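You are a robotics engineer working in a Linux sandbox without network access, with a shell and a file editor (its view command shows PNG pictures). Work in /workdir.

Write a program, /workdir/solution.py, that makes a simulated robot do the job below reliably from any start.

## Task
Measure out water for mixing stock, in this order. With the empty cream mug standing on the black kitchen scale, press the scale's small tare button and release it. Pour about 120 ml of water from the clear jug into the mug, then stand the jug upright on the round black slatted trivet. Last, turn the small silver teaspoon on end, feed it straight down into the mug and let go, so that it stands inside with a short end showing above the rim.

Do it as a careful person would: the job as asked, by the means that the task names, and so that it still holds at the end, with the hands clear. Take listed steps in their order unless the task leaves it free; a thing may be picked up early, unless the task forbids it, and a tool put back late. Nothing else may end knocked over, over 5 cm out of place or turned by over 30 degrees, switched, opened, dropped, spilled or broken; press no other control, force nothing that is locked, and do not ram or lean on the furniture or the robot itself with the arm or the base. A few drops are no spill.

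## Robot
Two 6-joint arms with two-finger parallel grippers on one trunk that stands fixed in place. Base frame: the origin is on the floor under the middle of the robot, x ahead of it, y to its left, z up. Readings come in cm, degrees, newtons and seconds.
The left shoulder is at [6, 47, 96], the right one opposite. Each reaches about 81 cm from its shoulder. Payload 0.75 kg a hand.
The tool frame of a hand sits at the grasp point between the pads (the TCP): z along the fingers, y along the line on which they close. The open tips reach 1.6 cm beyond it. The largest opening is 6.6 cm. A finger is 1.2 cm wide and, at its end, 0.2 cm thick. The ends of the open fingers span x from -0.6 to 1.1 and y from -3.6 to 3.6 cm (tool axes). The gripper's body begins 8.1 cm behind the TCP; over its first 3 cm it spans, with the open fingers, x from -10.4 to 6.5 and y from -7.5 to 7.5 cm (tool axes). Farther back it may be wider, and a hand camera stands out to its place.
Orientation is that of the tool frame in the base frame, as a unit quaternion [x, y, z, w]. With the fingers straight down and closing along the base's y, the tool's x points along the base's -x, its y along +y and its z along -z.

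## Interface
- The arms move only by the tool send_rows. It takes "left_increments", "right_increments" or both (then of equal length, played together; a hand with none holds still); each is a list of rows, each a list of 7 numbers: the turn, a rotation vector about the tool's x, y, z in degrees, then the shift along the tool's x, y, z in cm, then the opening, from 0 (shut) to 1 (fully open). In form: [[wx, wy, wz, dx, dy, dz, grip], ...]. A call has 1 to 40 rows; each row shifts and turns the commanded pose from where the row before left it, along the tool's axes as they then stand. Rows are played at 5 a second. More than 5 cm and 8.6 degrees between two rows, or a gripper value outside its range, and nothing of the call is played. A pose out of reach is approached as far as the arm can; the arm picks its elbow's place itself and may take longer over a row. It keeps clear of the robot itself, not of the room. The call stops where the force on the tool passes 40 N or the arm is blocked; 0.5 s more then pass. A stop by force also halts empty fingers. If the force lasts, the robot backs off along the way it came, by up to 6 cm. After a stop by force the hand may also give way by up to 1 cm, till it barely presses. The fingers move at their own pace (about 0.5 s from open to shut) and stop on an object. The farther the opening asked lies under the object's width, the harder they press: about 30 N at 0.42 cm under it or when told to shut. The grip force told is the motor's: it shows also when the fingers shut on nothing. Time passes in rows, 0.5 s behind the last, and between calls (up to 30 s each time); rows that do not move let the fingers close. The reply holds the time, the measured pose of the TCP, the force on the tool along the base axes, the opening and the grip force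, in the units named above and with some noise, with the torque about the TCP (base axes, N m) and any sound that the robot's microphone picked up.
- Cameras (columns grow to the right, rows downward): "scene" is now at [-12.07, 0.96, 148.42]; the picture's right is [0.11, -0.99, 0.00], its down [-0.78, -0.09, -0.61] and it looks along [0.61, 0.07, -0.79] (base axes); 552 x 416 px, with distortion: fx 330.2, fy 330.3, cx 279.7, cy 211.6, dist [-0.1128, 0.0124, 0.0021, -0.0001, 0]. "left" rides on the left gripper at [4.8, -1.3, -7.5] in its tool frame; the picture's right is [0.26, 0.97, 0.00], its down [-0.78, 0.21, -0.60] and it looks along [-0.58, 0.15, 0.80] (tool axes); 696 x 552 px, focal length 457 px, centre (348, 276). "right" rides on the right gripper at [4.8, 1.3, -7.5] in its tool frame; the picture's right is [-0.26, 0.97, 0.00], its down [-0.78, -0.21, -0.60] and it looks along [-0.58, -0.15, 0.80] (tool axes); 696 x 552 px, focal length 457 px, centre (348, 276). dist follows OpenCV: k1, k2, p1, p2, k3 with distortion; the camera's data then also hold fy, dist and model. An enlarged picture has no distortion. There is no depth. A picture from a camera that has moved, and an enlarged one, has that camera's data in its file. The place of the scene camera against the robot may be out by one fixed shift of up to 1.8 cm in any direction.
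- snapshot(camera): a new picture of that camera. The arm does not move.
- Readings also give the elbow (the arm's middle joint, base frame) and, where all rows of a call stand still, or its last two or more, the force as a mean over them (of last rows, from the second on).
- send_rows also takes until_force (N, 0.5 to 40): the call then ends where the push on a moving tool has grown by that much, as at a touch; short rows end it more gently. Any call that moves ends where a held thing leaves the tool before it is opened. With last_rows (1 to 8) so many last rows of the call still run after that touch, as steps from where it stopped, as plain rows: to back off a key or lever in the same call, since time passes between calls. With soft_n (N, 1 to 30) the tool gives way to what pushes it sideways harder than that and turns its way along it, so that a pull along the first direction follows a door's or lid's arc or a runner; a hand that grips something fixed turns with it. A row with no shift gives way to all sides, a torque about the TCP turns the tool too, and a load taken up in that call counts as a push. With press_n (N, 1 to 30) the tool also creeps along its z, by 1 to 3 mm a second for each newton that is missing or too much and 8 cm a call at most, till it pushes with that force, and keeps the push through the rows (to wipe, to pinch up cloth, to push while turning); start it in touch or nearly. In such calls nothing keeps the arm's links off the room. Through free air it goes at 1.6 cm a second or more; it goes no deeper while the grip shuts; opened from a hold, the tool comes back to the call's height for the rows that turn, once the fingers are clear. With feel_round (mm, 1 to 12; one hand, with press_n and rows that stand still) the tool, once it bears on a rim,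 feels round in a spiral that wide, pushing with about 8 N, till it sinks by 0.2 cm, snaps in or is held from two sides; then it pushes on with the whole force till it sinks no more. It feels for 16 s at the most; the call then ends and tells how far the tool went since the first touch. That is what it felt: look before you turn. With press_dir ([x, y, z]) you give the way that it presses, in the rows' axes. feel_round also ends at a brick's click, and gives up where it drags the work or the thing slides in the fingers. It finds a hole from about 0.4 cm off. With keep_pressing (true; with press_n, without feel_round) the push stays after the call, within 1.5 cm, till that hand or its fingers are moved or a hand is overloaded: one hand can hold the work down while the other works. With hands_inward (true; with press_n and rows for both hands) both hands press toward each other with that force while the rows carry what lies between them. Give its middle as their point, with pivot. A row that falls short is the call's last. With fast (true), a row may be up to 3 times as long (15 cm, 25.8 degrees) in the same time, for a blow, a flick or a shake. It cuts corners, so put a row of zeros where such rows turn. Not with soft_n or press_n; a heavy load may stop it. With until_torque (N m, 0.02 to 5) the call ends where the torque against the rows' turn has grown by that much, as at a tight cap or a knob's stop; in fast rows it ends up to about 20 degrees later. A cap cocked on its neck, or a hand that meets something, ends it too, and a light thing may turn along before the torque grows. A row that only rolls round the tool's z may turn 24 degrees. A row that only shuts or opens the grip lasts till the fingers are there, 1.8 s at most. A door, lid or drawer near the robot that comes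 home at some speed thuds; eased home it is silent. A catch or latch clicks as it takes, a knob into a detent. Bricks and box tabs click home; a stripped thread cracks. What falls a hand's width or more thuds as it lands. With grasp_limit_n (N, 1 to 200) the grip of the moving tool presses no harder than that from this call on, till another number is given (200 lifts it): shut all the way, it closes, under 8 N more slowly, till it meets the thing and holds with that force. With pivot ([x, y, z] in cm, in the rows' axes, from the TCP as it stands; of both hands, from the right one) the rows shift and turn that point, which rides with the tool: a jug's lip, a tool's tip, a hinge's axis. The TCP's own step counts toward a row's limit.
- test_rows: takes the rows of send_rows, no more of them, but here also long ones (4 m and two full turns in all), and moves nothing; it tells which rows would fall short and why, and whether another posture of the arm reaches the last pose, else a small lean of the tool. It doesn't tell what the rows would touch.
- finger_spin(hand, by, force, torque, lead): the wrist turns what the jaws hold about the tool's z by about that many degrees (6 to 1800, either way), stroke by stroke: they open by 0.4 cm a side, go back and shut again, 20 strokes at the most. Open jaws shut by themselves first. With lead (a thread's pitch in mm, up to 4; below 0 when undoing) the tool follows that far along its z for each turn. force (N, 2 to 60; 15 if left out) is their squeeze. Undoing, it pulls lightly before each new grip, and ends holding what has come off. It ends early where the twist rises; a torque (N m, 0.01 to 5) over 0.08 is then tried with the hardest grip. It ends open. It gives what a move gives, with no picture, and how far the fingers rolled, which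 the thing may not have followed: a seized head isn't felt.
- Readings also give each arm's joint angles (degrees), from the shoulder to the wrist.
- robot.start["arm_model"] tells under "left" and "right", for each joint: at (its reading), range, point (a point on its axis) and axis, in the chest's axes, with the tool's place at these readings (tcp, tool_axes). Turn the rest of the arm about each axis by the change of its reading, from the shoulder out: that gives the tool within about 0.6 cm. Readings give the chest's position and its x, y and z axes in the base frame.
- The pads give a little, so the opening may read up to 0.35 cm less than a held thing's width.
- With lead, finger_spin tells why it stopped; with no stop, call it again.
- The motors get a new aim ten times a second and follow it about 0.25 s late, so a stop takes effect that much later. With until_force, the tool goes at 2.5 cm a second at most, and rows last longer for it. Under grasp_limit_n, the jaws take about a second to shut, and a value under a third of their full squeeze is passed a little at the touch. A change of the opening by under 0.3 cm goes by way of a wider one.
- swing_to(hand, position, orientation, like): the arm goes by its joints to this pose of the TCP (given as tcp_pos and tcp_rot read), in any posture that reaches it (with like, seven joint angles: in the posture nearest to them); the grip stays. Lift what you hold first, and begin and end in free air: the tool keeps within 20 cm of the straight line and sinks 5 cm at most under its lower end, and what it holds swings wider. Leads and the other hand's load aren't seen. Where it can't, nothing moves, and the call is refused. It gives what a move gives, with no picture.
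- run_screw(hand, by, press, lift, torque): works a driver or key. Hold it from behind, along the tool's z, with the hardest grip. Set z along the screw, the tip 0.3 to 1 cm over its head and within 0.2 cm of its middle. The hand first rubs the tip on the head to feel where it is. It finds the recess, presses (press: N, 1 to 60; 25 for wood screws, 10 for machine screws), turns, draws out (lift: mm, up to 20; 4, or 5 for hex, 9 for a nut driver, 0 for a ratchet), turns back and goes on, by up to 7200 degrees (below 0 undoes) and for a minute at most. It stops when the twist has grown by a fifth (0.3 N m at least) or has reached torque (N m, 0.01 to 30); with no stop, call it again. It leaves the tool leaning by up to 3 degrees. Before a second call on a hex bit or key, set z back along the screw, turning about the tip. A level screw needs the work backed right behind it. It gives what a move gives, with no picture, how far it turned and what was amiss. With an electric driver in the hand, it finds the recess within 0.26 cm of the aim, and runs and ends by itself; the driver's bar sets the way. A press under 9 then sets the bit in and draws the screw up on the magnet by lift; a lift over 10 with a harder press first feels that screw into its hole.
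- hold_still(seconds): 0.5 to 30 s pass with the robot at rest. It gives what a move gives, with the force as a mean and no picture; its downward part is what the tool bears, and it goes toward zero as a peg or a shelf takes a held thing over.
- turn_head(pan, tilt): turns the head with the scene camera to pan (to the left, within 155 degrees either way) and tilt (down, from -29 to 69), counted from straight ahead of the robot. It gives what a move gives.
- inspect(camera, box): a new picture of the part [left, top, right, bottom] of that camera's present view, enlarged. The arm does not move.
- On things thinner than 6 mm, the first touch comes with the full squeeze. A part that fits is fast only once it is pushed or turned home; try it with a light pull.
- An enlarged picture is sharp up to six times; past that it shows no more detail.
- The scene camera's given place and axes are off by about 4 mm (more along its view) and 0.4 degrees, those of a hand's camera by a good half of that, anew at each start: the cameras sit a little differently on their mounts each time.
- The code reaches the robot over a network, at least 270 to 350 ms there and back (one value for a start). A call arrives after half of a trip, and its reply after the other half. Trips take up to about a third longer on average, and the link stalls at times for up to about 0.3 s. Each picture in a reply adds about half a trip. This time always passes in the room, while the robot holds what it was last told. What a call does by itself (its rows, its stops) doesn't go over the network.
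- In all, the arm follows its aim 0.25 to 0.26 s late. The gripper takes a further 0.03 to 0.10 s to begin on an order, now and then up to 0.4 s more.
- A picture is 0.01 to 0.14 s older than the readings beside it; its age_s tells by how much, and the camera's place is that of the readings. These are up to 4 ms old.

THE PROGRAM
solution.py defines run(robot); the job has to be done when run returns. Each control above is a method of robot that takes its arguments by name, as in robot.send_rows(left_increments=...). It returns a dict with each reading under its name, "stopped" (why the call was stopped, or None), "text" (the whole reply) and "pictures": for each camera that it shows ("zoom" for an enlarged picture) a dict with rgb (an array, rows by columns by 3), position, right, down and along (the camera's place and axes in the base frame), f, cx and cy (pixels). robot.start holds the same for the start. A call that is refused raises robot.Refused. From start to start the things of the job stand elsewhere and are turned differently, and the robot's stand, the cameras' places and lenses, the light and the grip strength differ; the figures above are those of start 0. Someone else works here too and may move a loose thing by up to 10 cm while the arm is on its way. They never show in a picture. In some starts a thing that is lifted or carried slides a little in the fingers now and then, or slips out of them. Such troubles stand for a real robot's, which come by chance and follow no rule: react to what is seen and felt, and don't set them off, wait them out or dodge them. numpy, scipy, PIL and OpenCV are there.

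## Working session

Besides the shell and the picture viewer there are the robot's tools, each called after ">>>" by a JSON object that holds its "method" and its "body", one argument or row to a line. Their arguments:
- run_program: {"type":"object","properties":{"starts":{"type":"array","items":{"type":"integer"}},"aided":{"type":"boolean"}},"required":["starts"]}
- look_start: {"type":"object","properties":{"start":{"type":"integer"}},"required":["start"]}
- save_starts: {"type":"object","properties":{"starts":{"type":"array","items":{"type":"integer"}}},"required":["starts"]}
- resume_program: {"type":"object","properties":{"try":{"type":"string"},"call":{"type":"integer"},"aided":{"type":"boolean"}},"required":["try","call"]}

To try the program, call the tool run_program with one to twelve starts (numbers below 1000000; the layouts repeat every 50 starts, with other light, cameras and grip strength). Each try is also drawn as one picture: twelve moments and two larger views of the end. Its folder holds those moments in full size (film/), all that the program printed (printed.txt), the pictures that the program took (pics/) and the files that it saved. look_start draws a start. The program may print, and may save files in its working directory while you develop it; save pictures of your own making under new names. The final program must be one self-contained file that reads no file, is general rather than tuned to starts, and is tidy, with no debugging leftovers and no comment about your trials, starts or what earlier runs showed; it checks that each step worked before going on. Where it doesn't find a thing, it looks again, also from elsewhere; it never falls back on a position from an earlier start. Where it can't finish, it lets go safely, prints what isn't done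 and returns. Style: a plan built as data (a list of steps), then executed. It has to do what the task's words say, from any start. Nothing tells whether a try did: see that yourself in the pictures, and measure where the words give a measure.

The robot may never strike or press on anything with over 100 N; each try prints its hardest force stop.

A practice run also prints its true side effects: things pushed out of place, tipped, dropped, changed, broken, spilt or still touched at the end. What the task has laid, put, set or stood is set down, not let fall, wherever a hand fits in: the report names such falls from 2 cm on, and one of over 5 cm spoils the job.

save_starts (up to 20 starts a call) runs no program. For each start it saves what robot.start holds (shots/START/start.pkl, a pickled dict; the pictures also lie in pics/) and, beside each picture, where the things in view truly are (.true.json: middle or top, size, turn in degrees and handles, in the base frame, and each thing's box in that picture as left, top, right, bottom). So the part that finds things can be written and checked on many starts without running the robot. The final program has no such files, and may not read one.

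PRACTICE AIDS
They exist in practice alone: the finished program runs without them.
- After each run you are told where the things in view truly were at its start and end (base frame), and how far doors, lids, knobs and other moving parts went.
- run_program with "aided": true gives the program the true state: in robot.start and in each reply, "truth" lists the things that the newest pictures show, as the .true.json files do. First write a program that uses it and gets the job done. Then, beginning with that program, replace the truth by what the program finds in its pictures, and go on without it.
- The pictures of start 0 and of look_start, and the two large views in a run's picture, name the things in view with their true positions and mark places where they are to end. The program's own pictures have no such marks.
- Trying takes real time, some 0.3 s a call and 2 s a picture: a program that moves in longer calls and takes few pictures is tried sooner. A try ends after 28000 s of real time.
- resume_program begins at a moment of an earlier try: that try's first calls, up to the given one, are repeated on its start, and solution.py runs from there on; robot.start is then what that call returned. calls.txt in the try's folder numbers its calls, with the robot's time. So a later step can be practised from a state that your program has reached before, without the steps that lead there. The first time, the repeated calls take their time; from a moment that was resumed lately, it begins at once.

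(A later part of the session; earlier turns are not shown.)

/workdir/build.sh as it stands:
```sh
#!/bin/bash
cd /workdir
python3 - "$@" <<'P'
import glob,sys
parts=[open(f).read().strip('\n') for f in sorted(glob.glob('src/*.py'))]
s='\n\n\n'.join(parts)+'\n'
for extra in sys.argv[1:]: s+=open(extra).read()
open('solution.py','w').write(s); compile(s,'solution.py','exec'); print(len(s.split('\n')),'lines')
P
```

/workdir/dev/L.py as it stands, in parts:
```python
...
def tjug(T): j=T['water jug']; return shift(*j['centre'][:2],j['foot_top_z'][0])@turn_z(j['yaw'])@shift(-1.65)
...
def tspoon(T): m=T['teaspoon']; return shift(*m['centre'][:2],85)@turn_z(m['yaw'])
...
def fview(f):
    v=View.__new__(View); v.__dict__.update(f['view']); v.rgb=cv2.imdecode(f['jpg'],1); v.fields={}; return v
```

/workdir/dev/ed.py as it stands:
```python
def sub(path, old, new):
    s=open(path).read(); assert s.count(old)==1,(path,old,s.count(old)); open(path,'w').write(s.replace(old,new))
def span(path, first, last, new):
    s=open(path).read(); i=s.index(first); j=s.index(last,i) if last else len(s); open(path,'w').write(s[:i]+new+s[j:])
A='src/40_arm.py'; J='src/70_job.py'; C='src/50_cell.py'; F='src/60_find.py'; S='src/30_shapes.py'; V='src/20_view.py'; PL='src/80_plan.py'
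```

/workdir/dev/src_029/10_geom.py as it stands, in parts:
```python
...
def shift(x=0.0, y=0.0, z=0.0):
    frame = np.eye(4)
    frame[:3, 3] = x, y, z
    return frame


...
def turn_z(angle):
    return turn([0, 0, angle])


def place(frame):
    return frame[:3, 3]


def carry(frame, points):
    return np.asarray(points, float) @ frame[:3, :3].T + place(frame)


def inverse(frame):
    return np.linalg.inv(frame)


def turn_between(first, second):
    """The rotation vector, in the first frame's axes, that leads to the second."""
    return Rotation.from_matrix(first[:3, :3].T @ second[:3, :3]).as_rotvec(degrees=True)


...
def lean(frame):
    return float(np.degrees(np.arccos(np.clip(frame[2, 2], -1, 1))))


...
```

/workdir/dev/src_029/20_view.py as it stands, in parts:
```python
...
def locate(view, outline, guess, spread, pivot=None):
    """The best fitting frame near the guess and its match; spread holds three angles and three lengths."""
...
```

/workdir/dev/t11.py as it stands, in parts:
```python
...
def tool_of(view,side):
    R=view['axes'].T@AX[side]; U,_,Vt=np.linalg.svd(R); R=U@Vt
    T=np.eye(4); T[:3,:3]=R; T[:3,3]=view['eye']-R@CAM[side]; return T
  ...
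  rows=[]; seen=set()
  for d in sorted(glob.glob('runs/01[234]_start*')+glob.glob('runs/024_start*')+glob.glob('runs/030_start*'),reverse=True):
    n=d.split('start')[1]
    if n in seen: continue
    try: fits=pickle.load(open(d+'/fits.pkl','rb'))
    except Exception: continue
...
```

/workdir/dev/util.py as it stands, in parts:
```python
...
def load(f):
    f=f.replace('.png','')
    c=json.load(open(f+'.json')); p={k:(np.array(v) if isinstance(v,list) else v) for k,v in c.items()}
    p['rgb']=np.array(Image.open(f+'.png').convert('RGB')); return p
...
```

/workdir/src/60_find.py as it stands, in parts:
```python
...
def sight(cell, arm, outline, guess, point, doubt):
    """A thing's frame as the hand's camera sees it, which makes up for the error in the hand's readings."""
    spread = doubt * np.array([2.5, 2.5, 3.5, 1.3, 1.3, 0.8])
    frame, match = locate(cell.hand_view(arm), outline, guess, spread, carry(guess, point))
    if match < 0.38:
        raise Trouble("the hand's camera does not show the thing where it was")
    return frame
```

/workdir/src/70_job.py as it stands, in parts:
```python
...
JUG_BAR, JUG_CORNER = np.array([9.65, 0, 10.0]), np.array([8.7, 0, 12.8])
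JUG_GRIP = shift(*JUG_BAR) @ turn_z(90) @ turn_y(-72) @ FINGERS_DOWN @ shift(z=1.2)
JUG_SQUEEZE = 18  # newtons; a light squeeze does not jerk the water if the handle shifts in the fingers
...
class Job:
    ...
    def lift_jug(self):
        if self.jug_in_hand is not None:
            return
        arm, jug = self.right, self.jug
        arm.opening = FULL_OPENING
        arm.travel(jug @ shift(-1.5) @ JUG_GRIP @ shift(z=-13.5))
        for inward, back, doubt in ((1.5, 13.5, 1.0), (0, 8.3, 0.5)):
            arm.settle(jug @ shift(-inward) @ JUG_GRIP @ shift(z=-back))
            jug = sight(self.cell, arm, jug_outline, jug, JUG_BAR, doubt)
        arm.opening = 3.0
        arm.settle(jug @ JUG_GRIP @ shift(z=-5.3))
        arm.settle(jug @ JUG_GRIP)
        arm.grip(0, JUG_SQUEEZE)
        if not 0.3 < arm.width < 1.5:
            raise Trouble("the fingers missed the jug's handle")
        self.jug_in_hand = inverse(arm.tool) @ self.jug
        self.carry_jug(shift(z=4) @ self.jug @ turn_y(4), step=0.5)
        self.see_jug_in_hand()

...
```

View /tmp/m.png

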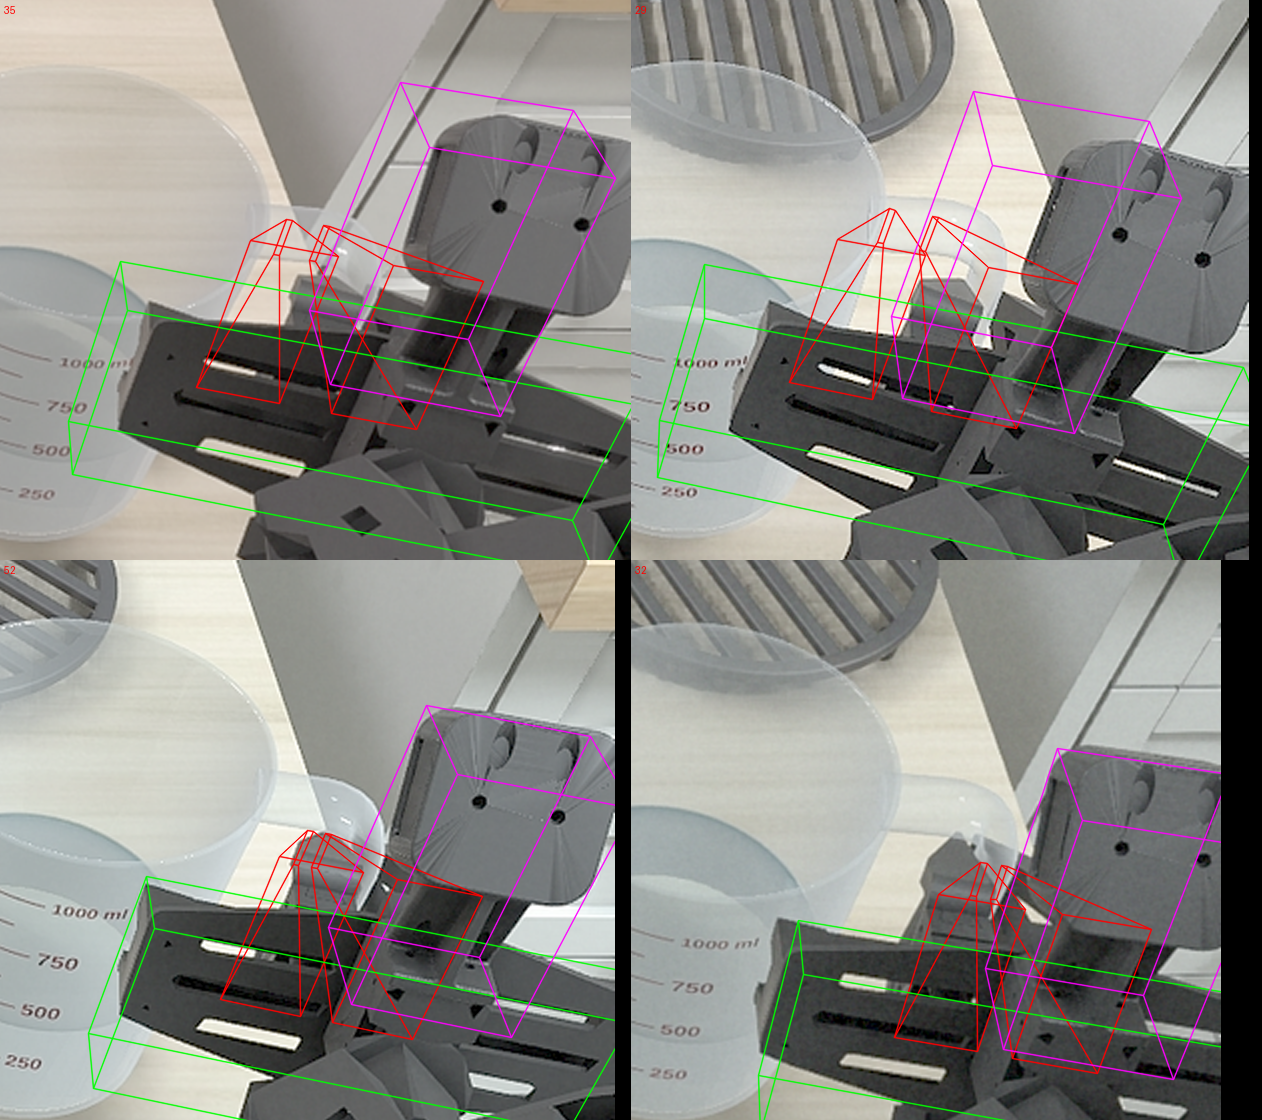

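```bash
cd /workdir && cat > dev/t12.py <<'E'
__name__='x'
exec(open('dev/t11.py').read())
for d in sorted(glob.glob('runs/030_start*')):
    fits=pickle.load(open(d+'/fits.pkl','rb'))
    F=[f for f in fits if f['nm']=='jug' and f['view']['eye'][2]<130][-2:]
    true=tjug(F[0]['T']); out=[]
    V=[fview(f) for f in F]
    for L,sr,st in ((None,0,0),(6,4,0.9),(12,4,0.8)):
        g=F[0]['guess']; ms=[]
        for f,v,doubt in zip(F,V,(1,0.5)):
            T=tool_of(f['view'],'right')
            g,m=(f['frame'],f['match']) if L is None else locate(v,jug_outline,g,doubt*np.array([sr,sr,sr,st,st,st]),carry(T,[0,0,-L])); ms.append(m)
        D=inverse(T)@g@inverse(true)@T
        out.append(f"m{ms[0]:.2f},{ms[1]:.2f} w{turn_between(np.eye(4),D).round(0)} d{place(D).round(1)} bar{carry(inverse(F[1]['frame'])@g,JUG_BAR).round(1)}")
    print(d[-2:],' | '.join(out).replace('. ',' ').replace('  ',' '))
E
python3 dev/t12.py
```

```text
25 m0.61,0.56 w[-2 -0 1.] d[ 0.3 -0.2 0.1] bar[ 9.6 -0 10 ] | m0.61,0.56 w[-2 -0 1.] d[ 0.3 -0.2 0 ] bar[ 9.7 -0 10 ] | m0.62,0.55 w[-1 -0 1.] d[ 0.3 -0.1 0 ] bar[ 9.6 -0.1 10 ]
29 m0.45,0.48 w[-0 -0 -2.] d[-1.4 2.4 -0.9] bar[ 9.6 0 10 ] | m0.50,0.53 w[-6 -4 -4.] d[-0.9 1.6 -0.8] bar[ 9.7 0.5 10.1] | m0.50,0.52 w[-5 -4 -4.] d[-1  1.6 -0.8] bar[ 9.7 0.5 10.1]
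32 m0.61,0.57 w[-0 4 -3.] d[ 0.9 -1.8 0.4] bar[ 9.7 -0 10 ] | m0.60,0.55 w[ 2 3 -2.] d[ 1 -1.5 0.1] bar[ 9.6 -0.2 10 ] | m0.60,0.55 w[ 2 3 -2.] d[ 1.1 -1.5 0.1] bar[ 9.6 -0.2 10 ]
35 m0.54,0.55 w[-1 -0 1.] d[-1.7 2.1 0 ] bar[ 9.7 0 10 ] | m0.56,0.55 w[-6 -4 -0.] d[-1.4 1.4 0.1] bar[ 9.7 0.4 10.1] | m0.56,0.54 w[-5 -4 -0.] d[-1.4 1.5 0.1] bar[ 9.7 0.4 10 ]
36 m0.59,0.54 w[0 2 2.] d[ 0.4 -1.9 0.7] bar[ 9.6 -0 10 ] | m0.55,0.49 w[3 1 3.] d[ 0.8 -1.5 0.2] bar[ 9.6 -0.4 9.9] | m0.55,0.49 w[3 1 3.] d[ 0.8 -1.5 0.2] bar[ 9.6 -0.4 9.9]
37 m0.53,0.56 w[-1 -0 -4.] d[-1.2 1.5 -1 ] bar[ 9.6 -0 10 ] | m0.59,0.62 w[-4 -2 -6.] d[-1.1 1.2 -0.7] bar[ 9.7 0.4 10.1] | m0.59,0.62 w[-3 -2 -6.] d[-1.1 1.2 -0.7] bar[ 9.7 0.4 10.1]
39 m0.57,0.53 w[-1 1 -1.] d[-0.2 -1.4 0.7] bar[ 9.6 0 10 ] | m0.55,0.51 w[ 1 1 -0.] d[ 0 -1.2 0.4] bar[ 9.6 -0.3 9.9] | m0.54,0.49 w[ 2 1 -0.] d[ 0.1 -1.2 0.4] bar[ 9.6 -0.4 9.9]
52 m0.54,0.58 w[-4 -1 2.] d[ 0.3 0.8 -0.4] bar[ 9.6 0 10 ] | m0.56,0.58 w[-4 -0 2.] d[ 0.2 0.8 -0.4] bar[ 9.7 0 10 ] | m0.55,0.58 w[-4 -1 2.] d[ 0.2 0.9 -0.4] bar[ 9.6 0 10 ]
57 m0.66,0.59 w[-2 -1 2.] d[-0.9 -0.5 1.3] bar[ 9.6 -0 10 ] | m0.64,0.51 w[-1 -1 3.] d[-0.7 -0.4 1 ] bar[ 9.6 -0.4 9.9] | m0.63,0.47 w[-0 -1 4.] d[-0.6 -0.4 0.9] bar[ 9.6 -0.5 9.9]
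60 m0.59,0.48 w[-1 -2 -3.] d[-1 -0.8 1 ] bar[ 9.6 0 10 ] | m0.60,0.46 w[ 1 -2 -2.] d[-0.9 -0.7 0.7] bar[ 9.6 -0.2 10 ] | m0.59,0.42 w[ 1 -2 -2.] d[-0.8 -0.7 0.6] bar[ 9.6 -0.4 9.9]
68 m0.59,0.52 w[-1 -3 -2.] d[-1.1 -0.8 1.2] bar[ 9.6 0 10 ] | m0.62,0.52 w[-0 -3 -1.] d[-1 -0.7 1.1] bar[ 9.6 -0.1 10 ] | m0.62,0.50 w[ 0 -2 -1.] d[-1 -0.7 1 ] bar[ 9.6 -0.2 10 ]
72 m0.58,0.51 w[-1 0 -2.] d[-0.8 -0.8 0.9] bar[ 9.6 0 10 ] | m0.57,0.50 w[-0 -0 -2.] d[-0.7 -0.7 0.7] bar[ 9.6 -0.1 10 ] | m0.57,0.50 w[ 0 -0 -1.] d[-0.7 -0.7 0.7] bar[ 9.6 -0.1 10 ]
```

```bash
cd /workdir && cat > dev/t12.py <<'E'
__name__='x'
exec(open('dev/t11.py').read())
from multiprocessing import Pool
def work(d):
    fits=pickle.load(open(d+'/fits.pkl','rb')); res=[]
    idx=[i for i,f in enumerate(fits) if f['view']['eye'][2]<130]
    i=0
    while i+1<len(idx):
        a,b=fits[idx[i]],fits[idx[i+1]]
        if idx[i+1]!=idx[i]+1 or a['match']<0.38: i+=1; continue
        i+=2; g=a['guess']; ms=[]
        ol={'jug':jug_outline,'panel':panel_outline,'spoon':spoon_outline}[a['nm']]
        pt=carry(inverse(a['guess']),a['pivot'])
        for f in (a,b):
            v=fview(f); doubt=f['spread'][0]/2.5
            g,m=locate(v,ol,g,doubt*np.array([3.5,3.5,4,1.0,1.0,0.9]),v.eye); ms.append(m)
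        res.append((a['nm']+str(int(pt[2])),ms[0]-a['match'],ms[1]-b['match'],ms[1],*(carry(g,pt)-carry(b['frame'],pt)),np.linalg.norm(turn_between(g,b['frame']))))
    return res
R=sum(Pool(4).map(work,sorted(glob.glob('runs/030_start*')+glob.glob('runs/024_start*'))),[])
for nm in sorted({r[0] for r in R}):
    X=np.array([r[1:] for r in R if r[0]==nm]); print(nm,len(X),'\n mean',X.mean(0),'\n min',X.min(0),'\n max',X.max(0))
E
python3 dev/t12.py
```

```text
Traceback (most recent call last):
  File "/workdir/dev/t12.py", line 19, in <module>
    R=sum(Pool(4).map(work,sorted(glob.glob('runs/030_start*')+glob.glob('runs/024_start*'))),[])
          ~~~~~~~~~~~^^^^^^^^^^^^^^^^^^^^^^^^^^^^^^^^^^^^^^^^^^^^^^^^^^^^^^^^^^^^^^^^^^^^^^^^
_pickle.PicklingError: Can't pickle <function work at 0x7fcf10c272e0>: import of module 'x' failed
```

```bash
cd /workdir && sed -i "s/R=sum(Pool(4).map(work,/R=sum(map(work,/" dev/t12.py && time python3 dev/t12.py
```

```text
jug10 24 
 mean [ 0.   -0.    0.53 -0.03 -0.01 -0.    1.97] 
 min [-0.03 -0.05  0.44 -0.31 -0.16 -0.07  0.33] 
 max [0.06 0.05 0.62 0.45 0.07 0.1  5.75]
jug12 19 
 mean [ 0.   -0.    0.72 -0.    0.    0.    0.07] 
 min [-0.   -0.01  0.61 -0.02 -0.01 -0.02  0.  ] 
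 max [0.02 0.   0.78 0.01 0.06 0.06 0.44]
panel2 24 
 mean [ 0.    0.    0.75 -0.    0.    0.    0.11] 
 min [-0.01 -0.    0.63 -0.01 -0.   -0.    0.01] 
 max [0.02 0.   0.8  0.   0.   0.01 0.24]
spoon0 31 
 mean [-0.    0.01  0.55 -0.01  0.03  0.04  0.95] 
 min [-0.03 -0.04 -0.04 -0.61 -0.73 -0.14  0.07] 
 max [0.06 0.24 0.75 0.24 0.75 0.83 3.96]
real	1m30.962s
user	1m30.210s
sys	0m3.827s
```

```bash
cd /workdir && python3 - <<'E'
s=open('dev/t12.py').read()
s=s.replace("        i+=2; g=","        if a['nm']!='spoon': i+=2; continue\n        i+=2; g=")
s=s.replace("        res.append(","        if np.linalg.norm(carry(g,pt)-carry(b['frame'],pt))>0.25: print(d,idx[i-2],round(a['match'],2),round(b['match'],2),np.round(ms,2),carry(g,pt)-carry(b['frame'],pt),'old vs true',carry(b['frame'],pt)-carry(tspoon(a['T']),pt),'guess vs true',carry(a['guess'],pt)-carry(tspoon(a['T']),pt),lean(g),lean(b['frame']))\n        res.append(")
open('/tmp/t12b.py','w').write(s)
E
python3 /tmp/t12b.py | head; grep -h -B3 TROUBLE runs/030_start57/log.txt | cut -c1-230
```

```text
runs/024_start12 38 0.61 -0.03 [ 0.61 -0.04] [0.24 0.59 0.12] old vs true [-0.34 -0.24 -0.26] guess vs true [0.1  0.07 0.  ] 0.5907787032151318 0.2780367757522319
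runs/024_start35 41 0.69 0.07 [0.68 0.1 ] [-0.08  0.75  0.53] old vs true [-0.56 -1.   -0.93] guess vs true [-0.01  0.09  0.  ] 0.5197880432609477 1.1888137221491057
runs/024_start35 47 0.56 0.45 [0.62 0.48] [ 0.01  0.29 -0.09] old vs true [-0.81 -1.21 -0.28] guess vs true [-0.03  0.08  0.  ] 1.503255539407193 0.31214408387740894
runs/024_start36 38 0.56 0.52 [0.57 0.48] [-0.12  0.29 -0.08] old vs true [ 0.68 -0.02 -0.33] guess vs true [-0.32  0.3   0.  ] 1.0173898022919698 1.000437793781499
runs/030_start57 38 0.62 0.14 [0.62 0.38] [-0.61 -0.73  0.83] old vs true [-1.34  0.49 -0.03] guess vs true [-0.24 -0.26  0.  ] 4.768324867655189 0.9530867882912171
runs/030_start57 49 0.67 0.63 [0.66 0.64] [-0.16 -0.21 -0.12] old vs true [-0.17  0.55 -0.22] guess vs true [-0.29 -0.2   0.  ] 1.6383129629012825 1.2109725424111388
spoon0 31 
 mean [-0.    0.01  0.55 -0.01  0.03  0.04  0.95] 
 min [-0.03 -0.04 -0.04 -0.61 -0.73 -0.14  0.07] 
 max [0.06 0.24 0.75 0.24 0.75 0.83 3.96]
[156 226.3]   left rows 6 pos [43.3, 33.86, 89.37] F [2.4, -2.1, 7.2] w 4.45 q [19.4, 14.6, 0.0, 103.7, 0.1, 62.3, -109.7]  
[157 227.3]   left rows 1 pos [43.21, 34.11, 89.1] F [4.1, -1.2, 6.1] w 4.45 q [19.1, 14.6, 0.0, 104.3, 0.1, 61.8, -109.9]  
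[158 227.3] fit#39 spoon m=0.14 at [39.1 30.2 85. ] yaw -129 lean 1 moved [-0.8  0.   0.3] [ 0.  -0.5 -0.4] ctr [39.1 30.2 85.7] | teaspoon:[36.6, 26.4, 85.7] yaw -130.0 tilt 0 z [85.0, 86.4]
[158 227.3] TROUBLE the hand's camera does not show the thing where it was
```

```bash
cd /workdir && cat > /tmp/e4.py <<'E'
exec(open('dev/ed.py').read())
sub(F,'''    """A thing's frame as the hand's camera sees it, which makes up for the error in the hand's readings."""
    spread = doubt * np.array([2.5, 2.5, 3.5, 1.3, 1.3, 0.8])''','''    """A thing's frame as the hand's camera sees it, which makes up for the error in the hand's readings.

    That error is taken as a shift and a turn about a point, which is given in the thing's frame.
    """
    spread = doubt * np.array([3.3, 3.3, 3.8, 1.1, 1.1, 0.85])''')
sub(J,"jug = sight(self.cell, arm, jug_outline, jug, JUG_BAR, doubt)","jug = sight(self.cell, arm, jug_outline, jug, carry(JUG_GRIP, [0, 0, -back - 7]), doubt)")
sub(J,"shift(*JUG_BAR) @ turn_z(90)","shift(*JUG_BAR) @ turn_z(93)")
E
python3 /tmp/e4.py; ./build.sh dev/tail.py; awk 'length>120' src/*.py
```

```text
1354 lines
```

>>> {"method": "run_program", "body": {
  "starts": [85,79,87,86,89,75,118,107,53,56,59,64],
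  "aided": true
}}

```text
start 85: the program ran to its end; ended at 295 s after 206 calls; force stops 0; side effects: none; picture: runs/032_start85/film.png
truly, at the start (base frame, cm): kitchen scale tare button middle [30.4, 1.2, 86.9], slid to -0.0 (shut 0.0, open 0.2); water jug middle [30.8, -24.3, 92.2], turned -63.0 degrees; mug middle [40.8, 4.9, 91.5], turned -90.0 degrees; trivet middle [58.9, -16.2, 85.9], turned 25.0 degrees; teaspoon middle [37.3, 25.0, 85.7], turned 88.0 degrees; kitchen scale middle [39.0, 6.7, 85.9], turned -90.0 degrees
truly, at the end (base frame, cm): kitchen scale tare button middle [30.4, 1.2, 86.9], slid to -0.0 (shut 0.0, open 0.2); water jug middle [59.5, -17.7, 94.0], turned -96.0 degrees; mug middle [40.9, 5.0, 91.5], turned -89.0 degrees; trivet middle [58.9, -16.2, 85.9], turned 25.0 degrees; teaspoon middle [39.2, 5.1, 94.0], turned 43.0 degrees; heat knob middle [53.0, 35.8, 88.2], turned to -0.0 degrees (shut 0.0, open -250.0)
truly, parts that move: kitchen scale tare button slides from 0 (shut) to 2 (open) mm: -0 at the start, -0 to 2 on the way, -0 at the end; heat knob turns from 0 (shut) to -250 (open) degrees: -0 at the start, -0 to -0 on the way, -0 at the end; packet drawer slides from 0 (shut) to 330 (open) mm: 0 at the start, 0 to 0 on the way, 0 at the end
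Done, with 115 g of water in the mug.

start 79: the program ran to its end; ended at 279 s after 189 calls; force stops 0; side effects: none; picture: runs/032_start79/film.png
truly, at the start (base frame, cm): kitchen scale tare button middle [25.4, -3.3, 86.9], slid to -0.0 (shut 0.0, open 0.2); water jug middle [26.6, -19.1, 92.2], turned -106.0 degrees; mug middle [35.8, 0.4, 91.5], turned -90.0 degrees; trivet middle [51.5, -28.3, 85.9], turned 177.0 degrees; teaspoon middle [28.4, 20.4, 85.7], turned 106.0 degrees; kitchen scale middle [34.0, 2.2, 85.9], turned -90.0 degrees; heat knob middle [48.0, 35.8, 88.2], turned to -0.0 degrees (shut 0.0, open -250.0); cooking pot middle [65.0, 35.0, 97.3], turned -105.0 degrees; shrimp middle [65.0, 34.4, 93.6], turned -89.0 degrees; tomato piece middle [64.4, 32.5, 93.2], turned -165.0 degrees; tomato piece middle [66.9, 40.0, 93.2], turned -111.0 degrees; onion piece middle [66.5, 38.0, 93.1], turned -111.0 degrees; tomato piece middle [66.9, 38.9, 93.2], turned -129.0 degrees
truly, at the end (base frame, cm): kitchen scale tare button middle [25.4, -3.3, 86.9], slid to -0.0 (shut 0.0, open 0.2); water jug middle [52.0, -29.7, 94.0], turned -101.0 degrees; mug middle [35.8, 0.4, 91.5], turned -90.0 degrees; trivet middle [51.5, -28.3, 85.9], turned 177.0 degrees; teaspoon middle [34.7, 0.1, 94.0], turned 73.0 degrees; heat knob middle [48.0, 35.8, 88.2], turned to -0.0 degrees (shut 0.0, open -250.0); cooking pot middle [65.0, 35.0, 97.3], turned -105.0 degrees; sponge middle [59.0, -65.0, 92.6]
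truly, parts that move: kitchen scale tare button slides from 0 (shut) to 2 (open) mm: -0 at the start, -0 to 2 on the way, -0 at the end; heat knob turns from 0 (shut) to -250 (open) degrees: -0 at the start, -0 to -0 on the way, -0 at the end; packet drawer slides from 0 (shut) to 330 (open) mm: 0 at the start, 0 to 0 on the way, 0 at the end
Done, with 117 g of water in the mug.

start 87: the program ran to its end; ended at 300 s after 201 calls; force stops 0; side effects: none; picture: runs/032_start87/film.png
truly, at the start (base frame, cm): kitchen scale tare button middle [32.5, -3.5, 86.9], slid to -0.0 (shut 0.0, open 0.2); water jug middle [40.6, -17.7, 92.2], turned 104.0 degrees; mug middle [42.9, 0.2, 91.5], turned -90.0 degrees; trivet middle [65.0, -25.3, 85.9], turned -2.0 degrees; teaspoon middle [38.1, 29.6, 85.7], turned -41.0 degrees; kitchen scale middle [41.1, 2.0, 85.9], turned -90.0 degrees
truly, at the end (base frame, cm): kitchen scale tare button middle [32.5, -3.5, 86.9], slid to -0.0 (shut 0.0, open 0.2); water jug middle [66.0, -27.0, 94.0], turned -107.0 degrees; mug middle [42.9, 0.2, 91.5], turned -90.0 degrees; trivet middle [65.0, -25.3, 85.9], turned -2.0 degrees; teaspoon middle [43.5, -0.2, 93.9], turned 110.0 degrees; heat knob middle [58.0, 40.8, 88.2], turned to -0.0 degrees (shut 0.0, open -250.0)
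truly, parts that move: kitchen scale tare button slides from 0 (shut) to 2 (open) mm: -0 at the start, -0 to 2 on the way, -0 at the end; heat knob turns from 0 (shut) to -250 (open) degrees: -0 at the start, -0 to -0 on the way, -0 at the end; packet drawer slides from 0 (shut) to 330 (open) mm: 0 at the start, 0 to 0 on the way, 0 at the end; kettle switch turns from 0 (shut) to 14 (open) degrees: 0 at the start, 0 to 0 on the way, 0 at the end; utensil drawer slides from 0 (shut) to 330 (open) mm: 0 at the start, 0 to 0 on the way, 0 at the end
Done, with 116 g of water in the mug.

start 86: the program ran to its end; ended at 313 s after 217 calls; force stops 0; side effects: none; picture: runs/032_start86/film.png
truly, at the start (base frame, cm): water jug middle [33.1, -19.7, 92.2], turned -12.0 degrees; mug middle [40.8, 2.1, 91.5], turned -90.0 degrees; trivet middle [59.5, -25.4, 85.9], turned 66.0 degrees; teaspoon middle [30.9, 21.1, 85.7], turned 115.0 degrees; heat knob middle [53.0, 35.8, 88.2], turned to -0.0 degrees (shut 0.0, open -250.0); kitchen scale middle [39.0, 3.9, 85.9], turned -90.0 degrees
truly, at the end (base frame, cm): kitchen scale tare button middle [30.4, -1.6, 86.9], slid to -0.0 (shut 0.0, open 0.2); water jug middle [60.5, -26.8, 94.0], turned -99.0 degrees; mug middle [40.8, 2.1, 91.5], turned -90.0 degrees; trivet middle [59.5, -25.4, 85.9], turned 66.0 degrees; teaspoon middle [42.9, 4.2, 93.9], turned 176.0 degrees; heat knob middle [53.0, 35.8, 88.2], turned to -0.0 degrees (shut 0.0, open -250.0)
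truly, parts that move: heat knob turns from 0 (shut) to -250 (open) degrees: -0 at the start, -0 to -0 on the way, -0 at the end; kitchen scale tare button slides from 0 (shut) to 2 (open) mm: -0 at the start, -0 to 2 on the way, -0 at the end; packet drawer slides from 0 (shut) to 330 (open) mm: 0 at the start, 0 to 0 on the way, 0 at the end
Done, with 118 g of water in the mug.

start 89: the program ran to its end; ended at 271 s after 184 calls; force stops 0; side effects: none; picture: runs/032_start89/film.png
truly, at the start (base frame, cm): kitchen scale tare button middle [25.4, 8.2, 86.9], slid to -0.0 (shut 0.0, open 0.2); water jug middle [39.4, -18.3, 92.2], turned -98.0 degrees; mug middle [35.8, 11.9, 91.5], turned -90.0 degrees; trivet middle [57.8, -12.3, 85.9], turned 178.0 degrees; teaspoon middle [33.2, 38.1, 85.7], turned -121.0 degrees; mug top [35.8, 13.7, 87.5], turned -90.0 degrees; kitchen scale middle [34.0, 13.7, 85.9], turned -90.0 degrees; heat knob middle [48.0, 45.8, 88.2], turned to -0.0 degrees (shut 0.0, open -250.0)
truly, at the end (base frame, cm): kitchen scale tare button middle [25.4, 8.2, 86.9], slid to -0.0 (shut 0.0, open 0.2); water jug middle [58.5, -13.6, 94.0], turned -94.0 degrees; mug middle [35.8, 11.9, 91.5], turned -90.0 degrees; trivet middle [57.8, -12.3, 85.9], turned 178.0 degrees; teaspoon middle [36.0, 11.5, 93.9], turned 84.0 degrees; heat knob middle [48.0, 45.8, 88.2], turned to -0.0 degrees (shut 0.0, open -250.0); sponge middle [59.0, -55.0, 92.6]; cooking pot middle [65.0, 45.0, 97.3], turned -105.0 degrees; kitchen scale middle [34.0, 13.7, 85.9], turned -90.0 degrees
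truly, parts that move: kitchen scale tare button slides from 0 (shut) to 2 (open) mm: -0 at the start, -0 to 2 on the way, -0 at the end; heat knob turns from 0 (shut) to -250 (open) degrees: -0 at the start, -0 to -0 on the way, -0 at the end; packet drawer slides from 0 (shut) to 330 (open) mm: 0 at the start, 0 to 0 on the way, 0 at the end; utensil drawer slides from 0 (shut) to 330 (open) mm: 0 at the start, 0 to 0 on the way, 0 at the end
Done, with 118 g of water in the mug.

start 75: the program ran to its end; ended at 304 s after 204 calls; force stops 0; side effects: none; picture: runs/032_start75/film.png
truly, at the start (base frame, cm): kitchen scale tare button middle [27.7, -3.5, 86.9], slid to -0.0 (shut 0.0, open 0.2); water jug middle [36.4, -19.1, 92.2], turned 93.0 degrees; mug middle [38.1, 0.2, 91.5], turned -90.0 degrees; trivet middle [59.5, -14.6, 85.9], turned 82.0 degrees; teaspoon middle [37.7, 21.9, 85.7], turned -22.0 degrees; kitchen scale middle [36.3, 2.0, 85.9], turned -90.0 degrees; heat knob middle [53.0, 40.8, 88.2], turned to -0.0 degrees (shut 0.0, open -250.0)
truly, at the end (base frame, cm): kitchen scale tare button middle [27.7, -3.5, 86.9], slid to -0.0 (shut 0.0, open 0.2); water jug middle [60.3, -15.9, 94.0], turned -95.0 degrees; mug middle [38.1, 0.2, 91.5], turned -90.0 degrees; trivet middle [59.5, -14.6, 85.9], turned 82.0 degrees; teaspoon middle [38.2, -0.3, 93.9], turned 94.0 degrees; heat knob middle [53.0, 40.8, 88.2], turned to -0.0 degrees (shut 0.0, open -250.0)
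truly, parts that move: kitchen scale tare button slides from 0 (shut) to 2 (open) mm: -0 at the start, -0 to 2 on the way, -0 at the end; heat knob turns from 0 (shut) to -250 (open) degrees: -0 at the start, -0 to -0 on the way, -0 at the end; packet drawer slides from 0 (shut) to 330 (open) mm: 0 at the start, 0 to 0 on the way, 0 at the end
Done, with 118 g of water in the mug.

start 118: the program ran to its end; ended at 308 s after 197 calls; force stops 0; side effects: none; picture: runs/032_start118/film.png
truly, at the start (base frame, cm): kitchen scale tare button middle [26.6, -3.5, 86.9], slid to -0.0 (shut 0.0, open 0.2); water jug middle [33.7, -18.8, 92.2], turned -17.0 degrees; mug middle [37.0, 0.2, 91.5], turned -90.0 degrees; trivet middle [54.8, -20.4, 85.9], turned -2.0 degrees; teaspoon middle [44.2, 17.6, 85.7], turned -136.0 degrees; kitchen scale middle [35.2, 2.0, 85.9], turned -90.0 degrees; heat knob middle [53.0, 40.8, 88.2], turned to -0.0 degrees (shut 0.0, open -250.0)
truly, at the end (base frame, cm): kitchen scale tare button middle [26.6, -3.5, 86.9], slid to -0.0 (shut 0.0, open 0.2); water jug middle [55.9, -22.0, 94.0], turned -96.0 degrees; mug middle [37.0, 0.2, 91.5], turned -90.0 degrees; trivet middle [54.8, -20.4, 85.9], turned -2.0 degrees; teaspoon middle [37.8, 0.0, 93.9], turned 104.0 degrees; heat knob middle [53.0, 40.8, 88.2], turned to -0.0 degrees (shut 0.0, open -250.0)
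truly, parts that move: kitchen scale tare button slides from 0 (shut) to 2 (open) mm: -0 at the start, -0 to 2 on the way, -0 at the end; heat knob turns from 0 (shut) to -250 (open) degrees: -0 at the start, -0 to -0 on the way, -0 at the end; packet drawer slides from 0 (shut) to 330 (open) mm: 0 at the start, 0 to 0 on the way, 0 at the end
Done, with 120 g of water in the mug.

start 107: the program ran to its end; ended at 308 s after 198 calls; force stops 0; side effects: none; picture: runs/032_start107/film.png
truly, at the start (base frame, cm): kitchen scale tare button middle [28.9, 1.5, 86.9], slid to -0.0 (shut 0.0, open 0.2); water jug middle [36.7, -21.7, 92.2], turned 85.0 degrees; mug middle [39.3, 5.2, 91.5], turned -90.0 degrees; trivet middle [58.0, -22.4, 85.9], turned 82.0 degrees; teaspoon middle [40.5, 29.7, 85.7], turned -129.0 degrees; kitchen scale middle [37.5, 7.0, 85.9], turned -90.0 degrees
truly, at the end (base frame, cm): kitchen scale tare button middle [28.9, 1.5, 86.9], slid to -0.0 (shut 0.0, open 0.2); water jug middle [59.0, -24.0, 94.0], turned -101.0 degrees; mug middle [39.3, 5.2, 91.5], turned -90.0 degrees; trivet middle [58.0, -22.4, 85.9], turned 82.0 degrees; teaspoon middle [39.8, 5.0, 93.9], turned 99.0 degrees; heat knob middle [58.0, 45.8, 88.2], turned to -0.0 degrees (shut 0.0, open -250.0)
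truly, parts that move: kitchen scale tare button slides from 0 (shut) to 2 (open) mm: -0 at the start, -0 to 2 on the way, -0 at the end; heat knob turns from 0 (shut) to -250 (open) degrees: -0 at the start, -0 to -0 on the way, -0 at the end; packet drawer slides from 0 (shut) to 330 (open) mm: 0 at the start, 0 to 0 on the way, 0 at the end; utensil drawer slides from 0 (shut) to 330 (open) mm: 0 at the start, 0 to 0 on the way, 0 at the end
Done, with 122 g of water in the mug.

start 53: the program ran to its end; ended at 324 s after 216 calls; force stops 0; side effects: none; picture: runs/032_start53/film.png
truly, at the start (base frame, cm): kitchen scale tare button middle [30.4, -4.3, 86.9], slid to -0.0 (shut 0.0, open 0.2); water jug middle [32.5, -26.1, 92.2], turned -144.0 degrees; mug middle [40.8, -0.6, 91.5], turned -90.0 degrees; trivet middle [55.5, -24.8, 85.9], turned -103.0 degrees; teaspoon middle [32.6, 23.1, 85.7], turned -64.0 degrees; kitchen scale middle [39.0, 1.2, 85.9], turned -90.0 degrees
truly, at the end (base frame, cm): kitchen scale tare button middle [30.4, -4.3, 86.9], slid to -0.0 (shut 0.0, open 0.2); water jug middle [56.3, -26.0, 94.0], turned -99.0 degrees; mug middle [40.8, -0.6, 91.5], turned -90.0 degrees; trivet middle [55.5, -24.8, 85.9], turned -103.0 degrees; teaspoon middle [41.9, -0.2, 93.7], turned 144.0 degrees; heat knob middle [53.0, 35.8, 88.2], turned to -0.0 degrees (shut 0.0, open -250.0)
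truly, parts that move: kitchen scale tare button slides from 0 (shut) to 2 (open) mm: -0 at the start, -0 to 2 on the way, -0 at the end; heat knob turns from 0 (shut) to -250 (open) degrees: -0 at the start, -0 to -0 on the way, -0 at the end; packet drawer slides from 0 (shut) to 330 (open) mm: 0 at the start, 0 to 0 on the way, 0 at the end; utensil drawer slides from 0 (shut) to 330 (open) mm: 0 at the start, 0 to 0 on the way, 0 at the end
Done, with 119 g of water in the mug.

start 56: the program ran to its end; ended at 335 s after 210 calls; force stops 0; side effects: none; picture: runs/032_start56/film.png
truly, at the start (base frame, cm): kitchen scale tare button middle [35.4, 6.0, 86.9], slid to -0.0 (shut 0.0, open 0.2); water jug middle [36.7, -20.9, 92.2], turned -162.0 degrees; mug middle [45.8, 9.7, 91.5], turned -90.0 degrees; trivet middle [63.6, -11.0, 85.9], turned 172.0 degrees; teaspoon middle [37.3, 27.4, 85.7], turned 5.0 degrees; kitchen scale middle [44.0, 11.5, 85.9], turned -90.0 degrees
truly, at the end (base frame, cm): kitchen scale tare button middle [35.4, 6.0, 86.9], slid to -0.0 (shut 0.0, open 0.2); water jug middle [63.9, -12.1, 94.0], turned -95.0 degrees; mug middle [45.8, 9.7, 91.5], turned -90.0 degrees; trivet middle [63.6, -11.0, 85.9], turned 172.0 degrees; teaspoon middle [45.0, 9.3, 94.0], turned 82.0 degrees; heat knob middle [58.0, 45.8, 88.2], turned to -0.0 degrees (shut 0.0, open -250.0)
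truly, parts that move: kitchen scale tare button slides from 0 (shut) to 2 (open) mm: -0 at the start, -0 to 2 on the way, -0 at the end; heat knob turns from 0 (shut) to -250 (open) degrees: -0 at the start, -0 to -0 on the way, -0 at the end; packet drawer slides from 0 (shut) to 330 (open) mm: 0 at the start, 0 to 0 on the way, 0 at the end
Could not turn the teaspoon on end: the left arm did not get there: stopped in row 7 (left hand): the held thing left the tool; the commanded pose is now the measured one.
Done, with 120 g of water in the mug.

start 59: the program ran to its end; ended at 293 s after 209 calls; force stops 0; side effects: none; picture: runs/032_start59/film.png
truly, at the start (base frame, cm): kitchen scale tare button middle [30.4, 2.5, 86.9], slid to -0.0 (shut 0.0, open 0.2); water jug middle [35.1, -22.6, 92.2], turned -87.0 degrees; mug middle [40.8, 6.2, 91.5], turned -90.0 degrees; trivet middle [54.4, -15.7, 85.9], turned 173.0 degrees; teaspoon middle [29.5, 34.9, 85.7], turned 21.0 degrees; kitchen scale middle [39.0, 8.0, 85.9], turned -90.0 degrees; heat knob middle [53.0, 40.8, 88.2], turned to -0.0 degrees (shut 0.0, open -250.0)
truly, at the end (base frame, cm): kitchen scale tare button middle [30.4, 2.5, 86.9], slid to -0.0 (shut 0.0, open 0.2); water jug middle [55.5, -16.8, 94.0], turned -94.0 degrees; mug middle [40.8, 6.2, 91.5], turned -90.0 degrees; trivet middle [54.4, -15.7, 85.9], turned 173.0 degrees; teaspoon middle [39.8, 6.0, 94.0], turned 65.0 degrees; heat knob middle [53.0, 40.8, 88.2], turned to -0.0 degrees (shut 0.0, open -250.0)
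truly, parts that move: kitchen scale tare button slides from 0 (shut) to 2 (open) mm: -0 at the start, -0 to 2 on the way, -0 at the end; heat knob turns from 0 (shut) to -250 (open) degrees: -0 at the start, -0 to -0 on the way, -0 at the end; packet drawer slides from 0 (shut) to 330 (open) mm: 0 at the start, 0 to 0 on the way, 0 at the end
Done, with 117 g of water in the mug.

start 64: the program ran to its end; ended at 322 s after 211 calls; force stops 0; side effects: none; picture: runs/032_start64/film.png
truly, at the start (base frame, cm): kitchen scale tare button middle [30.4, 1.5, 86.9], slid to -0.0 (shut 0.0, open 0.2); water jug middle [38.2, -22.0, 92.2], turned 106.0 degrees; mug middle [40.8, 5.2, 91.5], turned -90.0 degrees; trivet middle [62.5, -0.4, 85.9], turned -101.0 degrees; teaspoon middle [29.0, 38.6, 85.7], turned 156.0 degrees; kitchen scale middle [39.0, 7.0, 85.9], turned -90.0 degrees; sponge middle [64.0, -65.0, 92.6]
truly, at the end (base frame, cm): kitchen scale tare button middle [30.4, 1.5, 86.9], slid to -0.0 (shut 0.0, open 0.2); water jug middle [63.5, -1.6, 94.0], turned -85.0 degrees; mug middle [40.8, 5.2, 91.5], turned -90.0 degrees; trivet middle [62.5, -0.4, 85.9], turned -101.0 degrees; teaspoon middle [38.7, 6.8, 93.9], turned 14.0 degrees; heat knob middle [53.0, 35.8, 88.2], turned to -0.0 degrees (shut 0.0, open -250.0)
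truly, parts that move: kitchen scale tare button slides from 0 (shut) to 2 (open) mm: -0 at the start, -0 to 2 on the way, -0 at the end; heat knob turns from 0 (shut) to -250 (open) degrees: -0 at the start, -0 to -0 on the way, -0 at the end; packet drawer slides from 0 (shut) to 330 (open) mm: 0 at the start, 0 to 0 on the way, 0 at the end; utensil drawer slides from 0 (shut) to 330 (open) mm: 0 at the start, 0 to 0 on the way, 0 at the end
Done, with 119 g of water in the mug.
```

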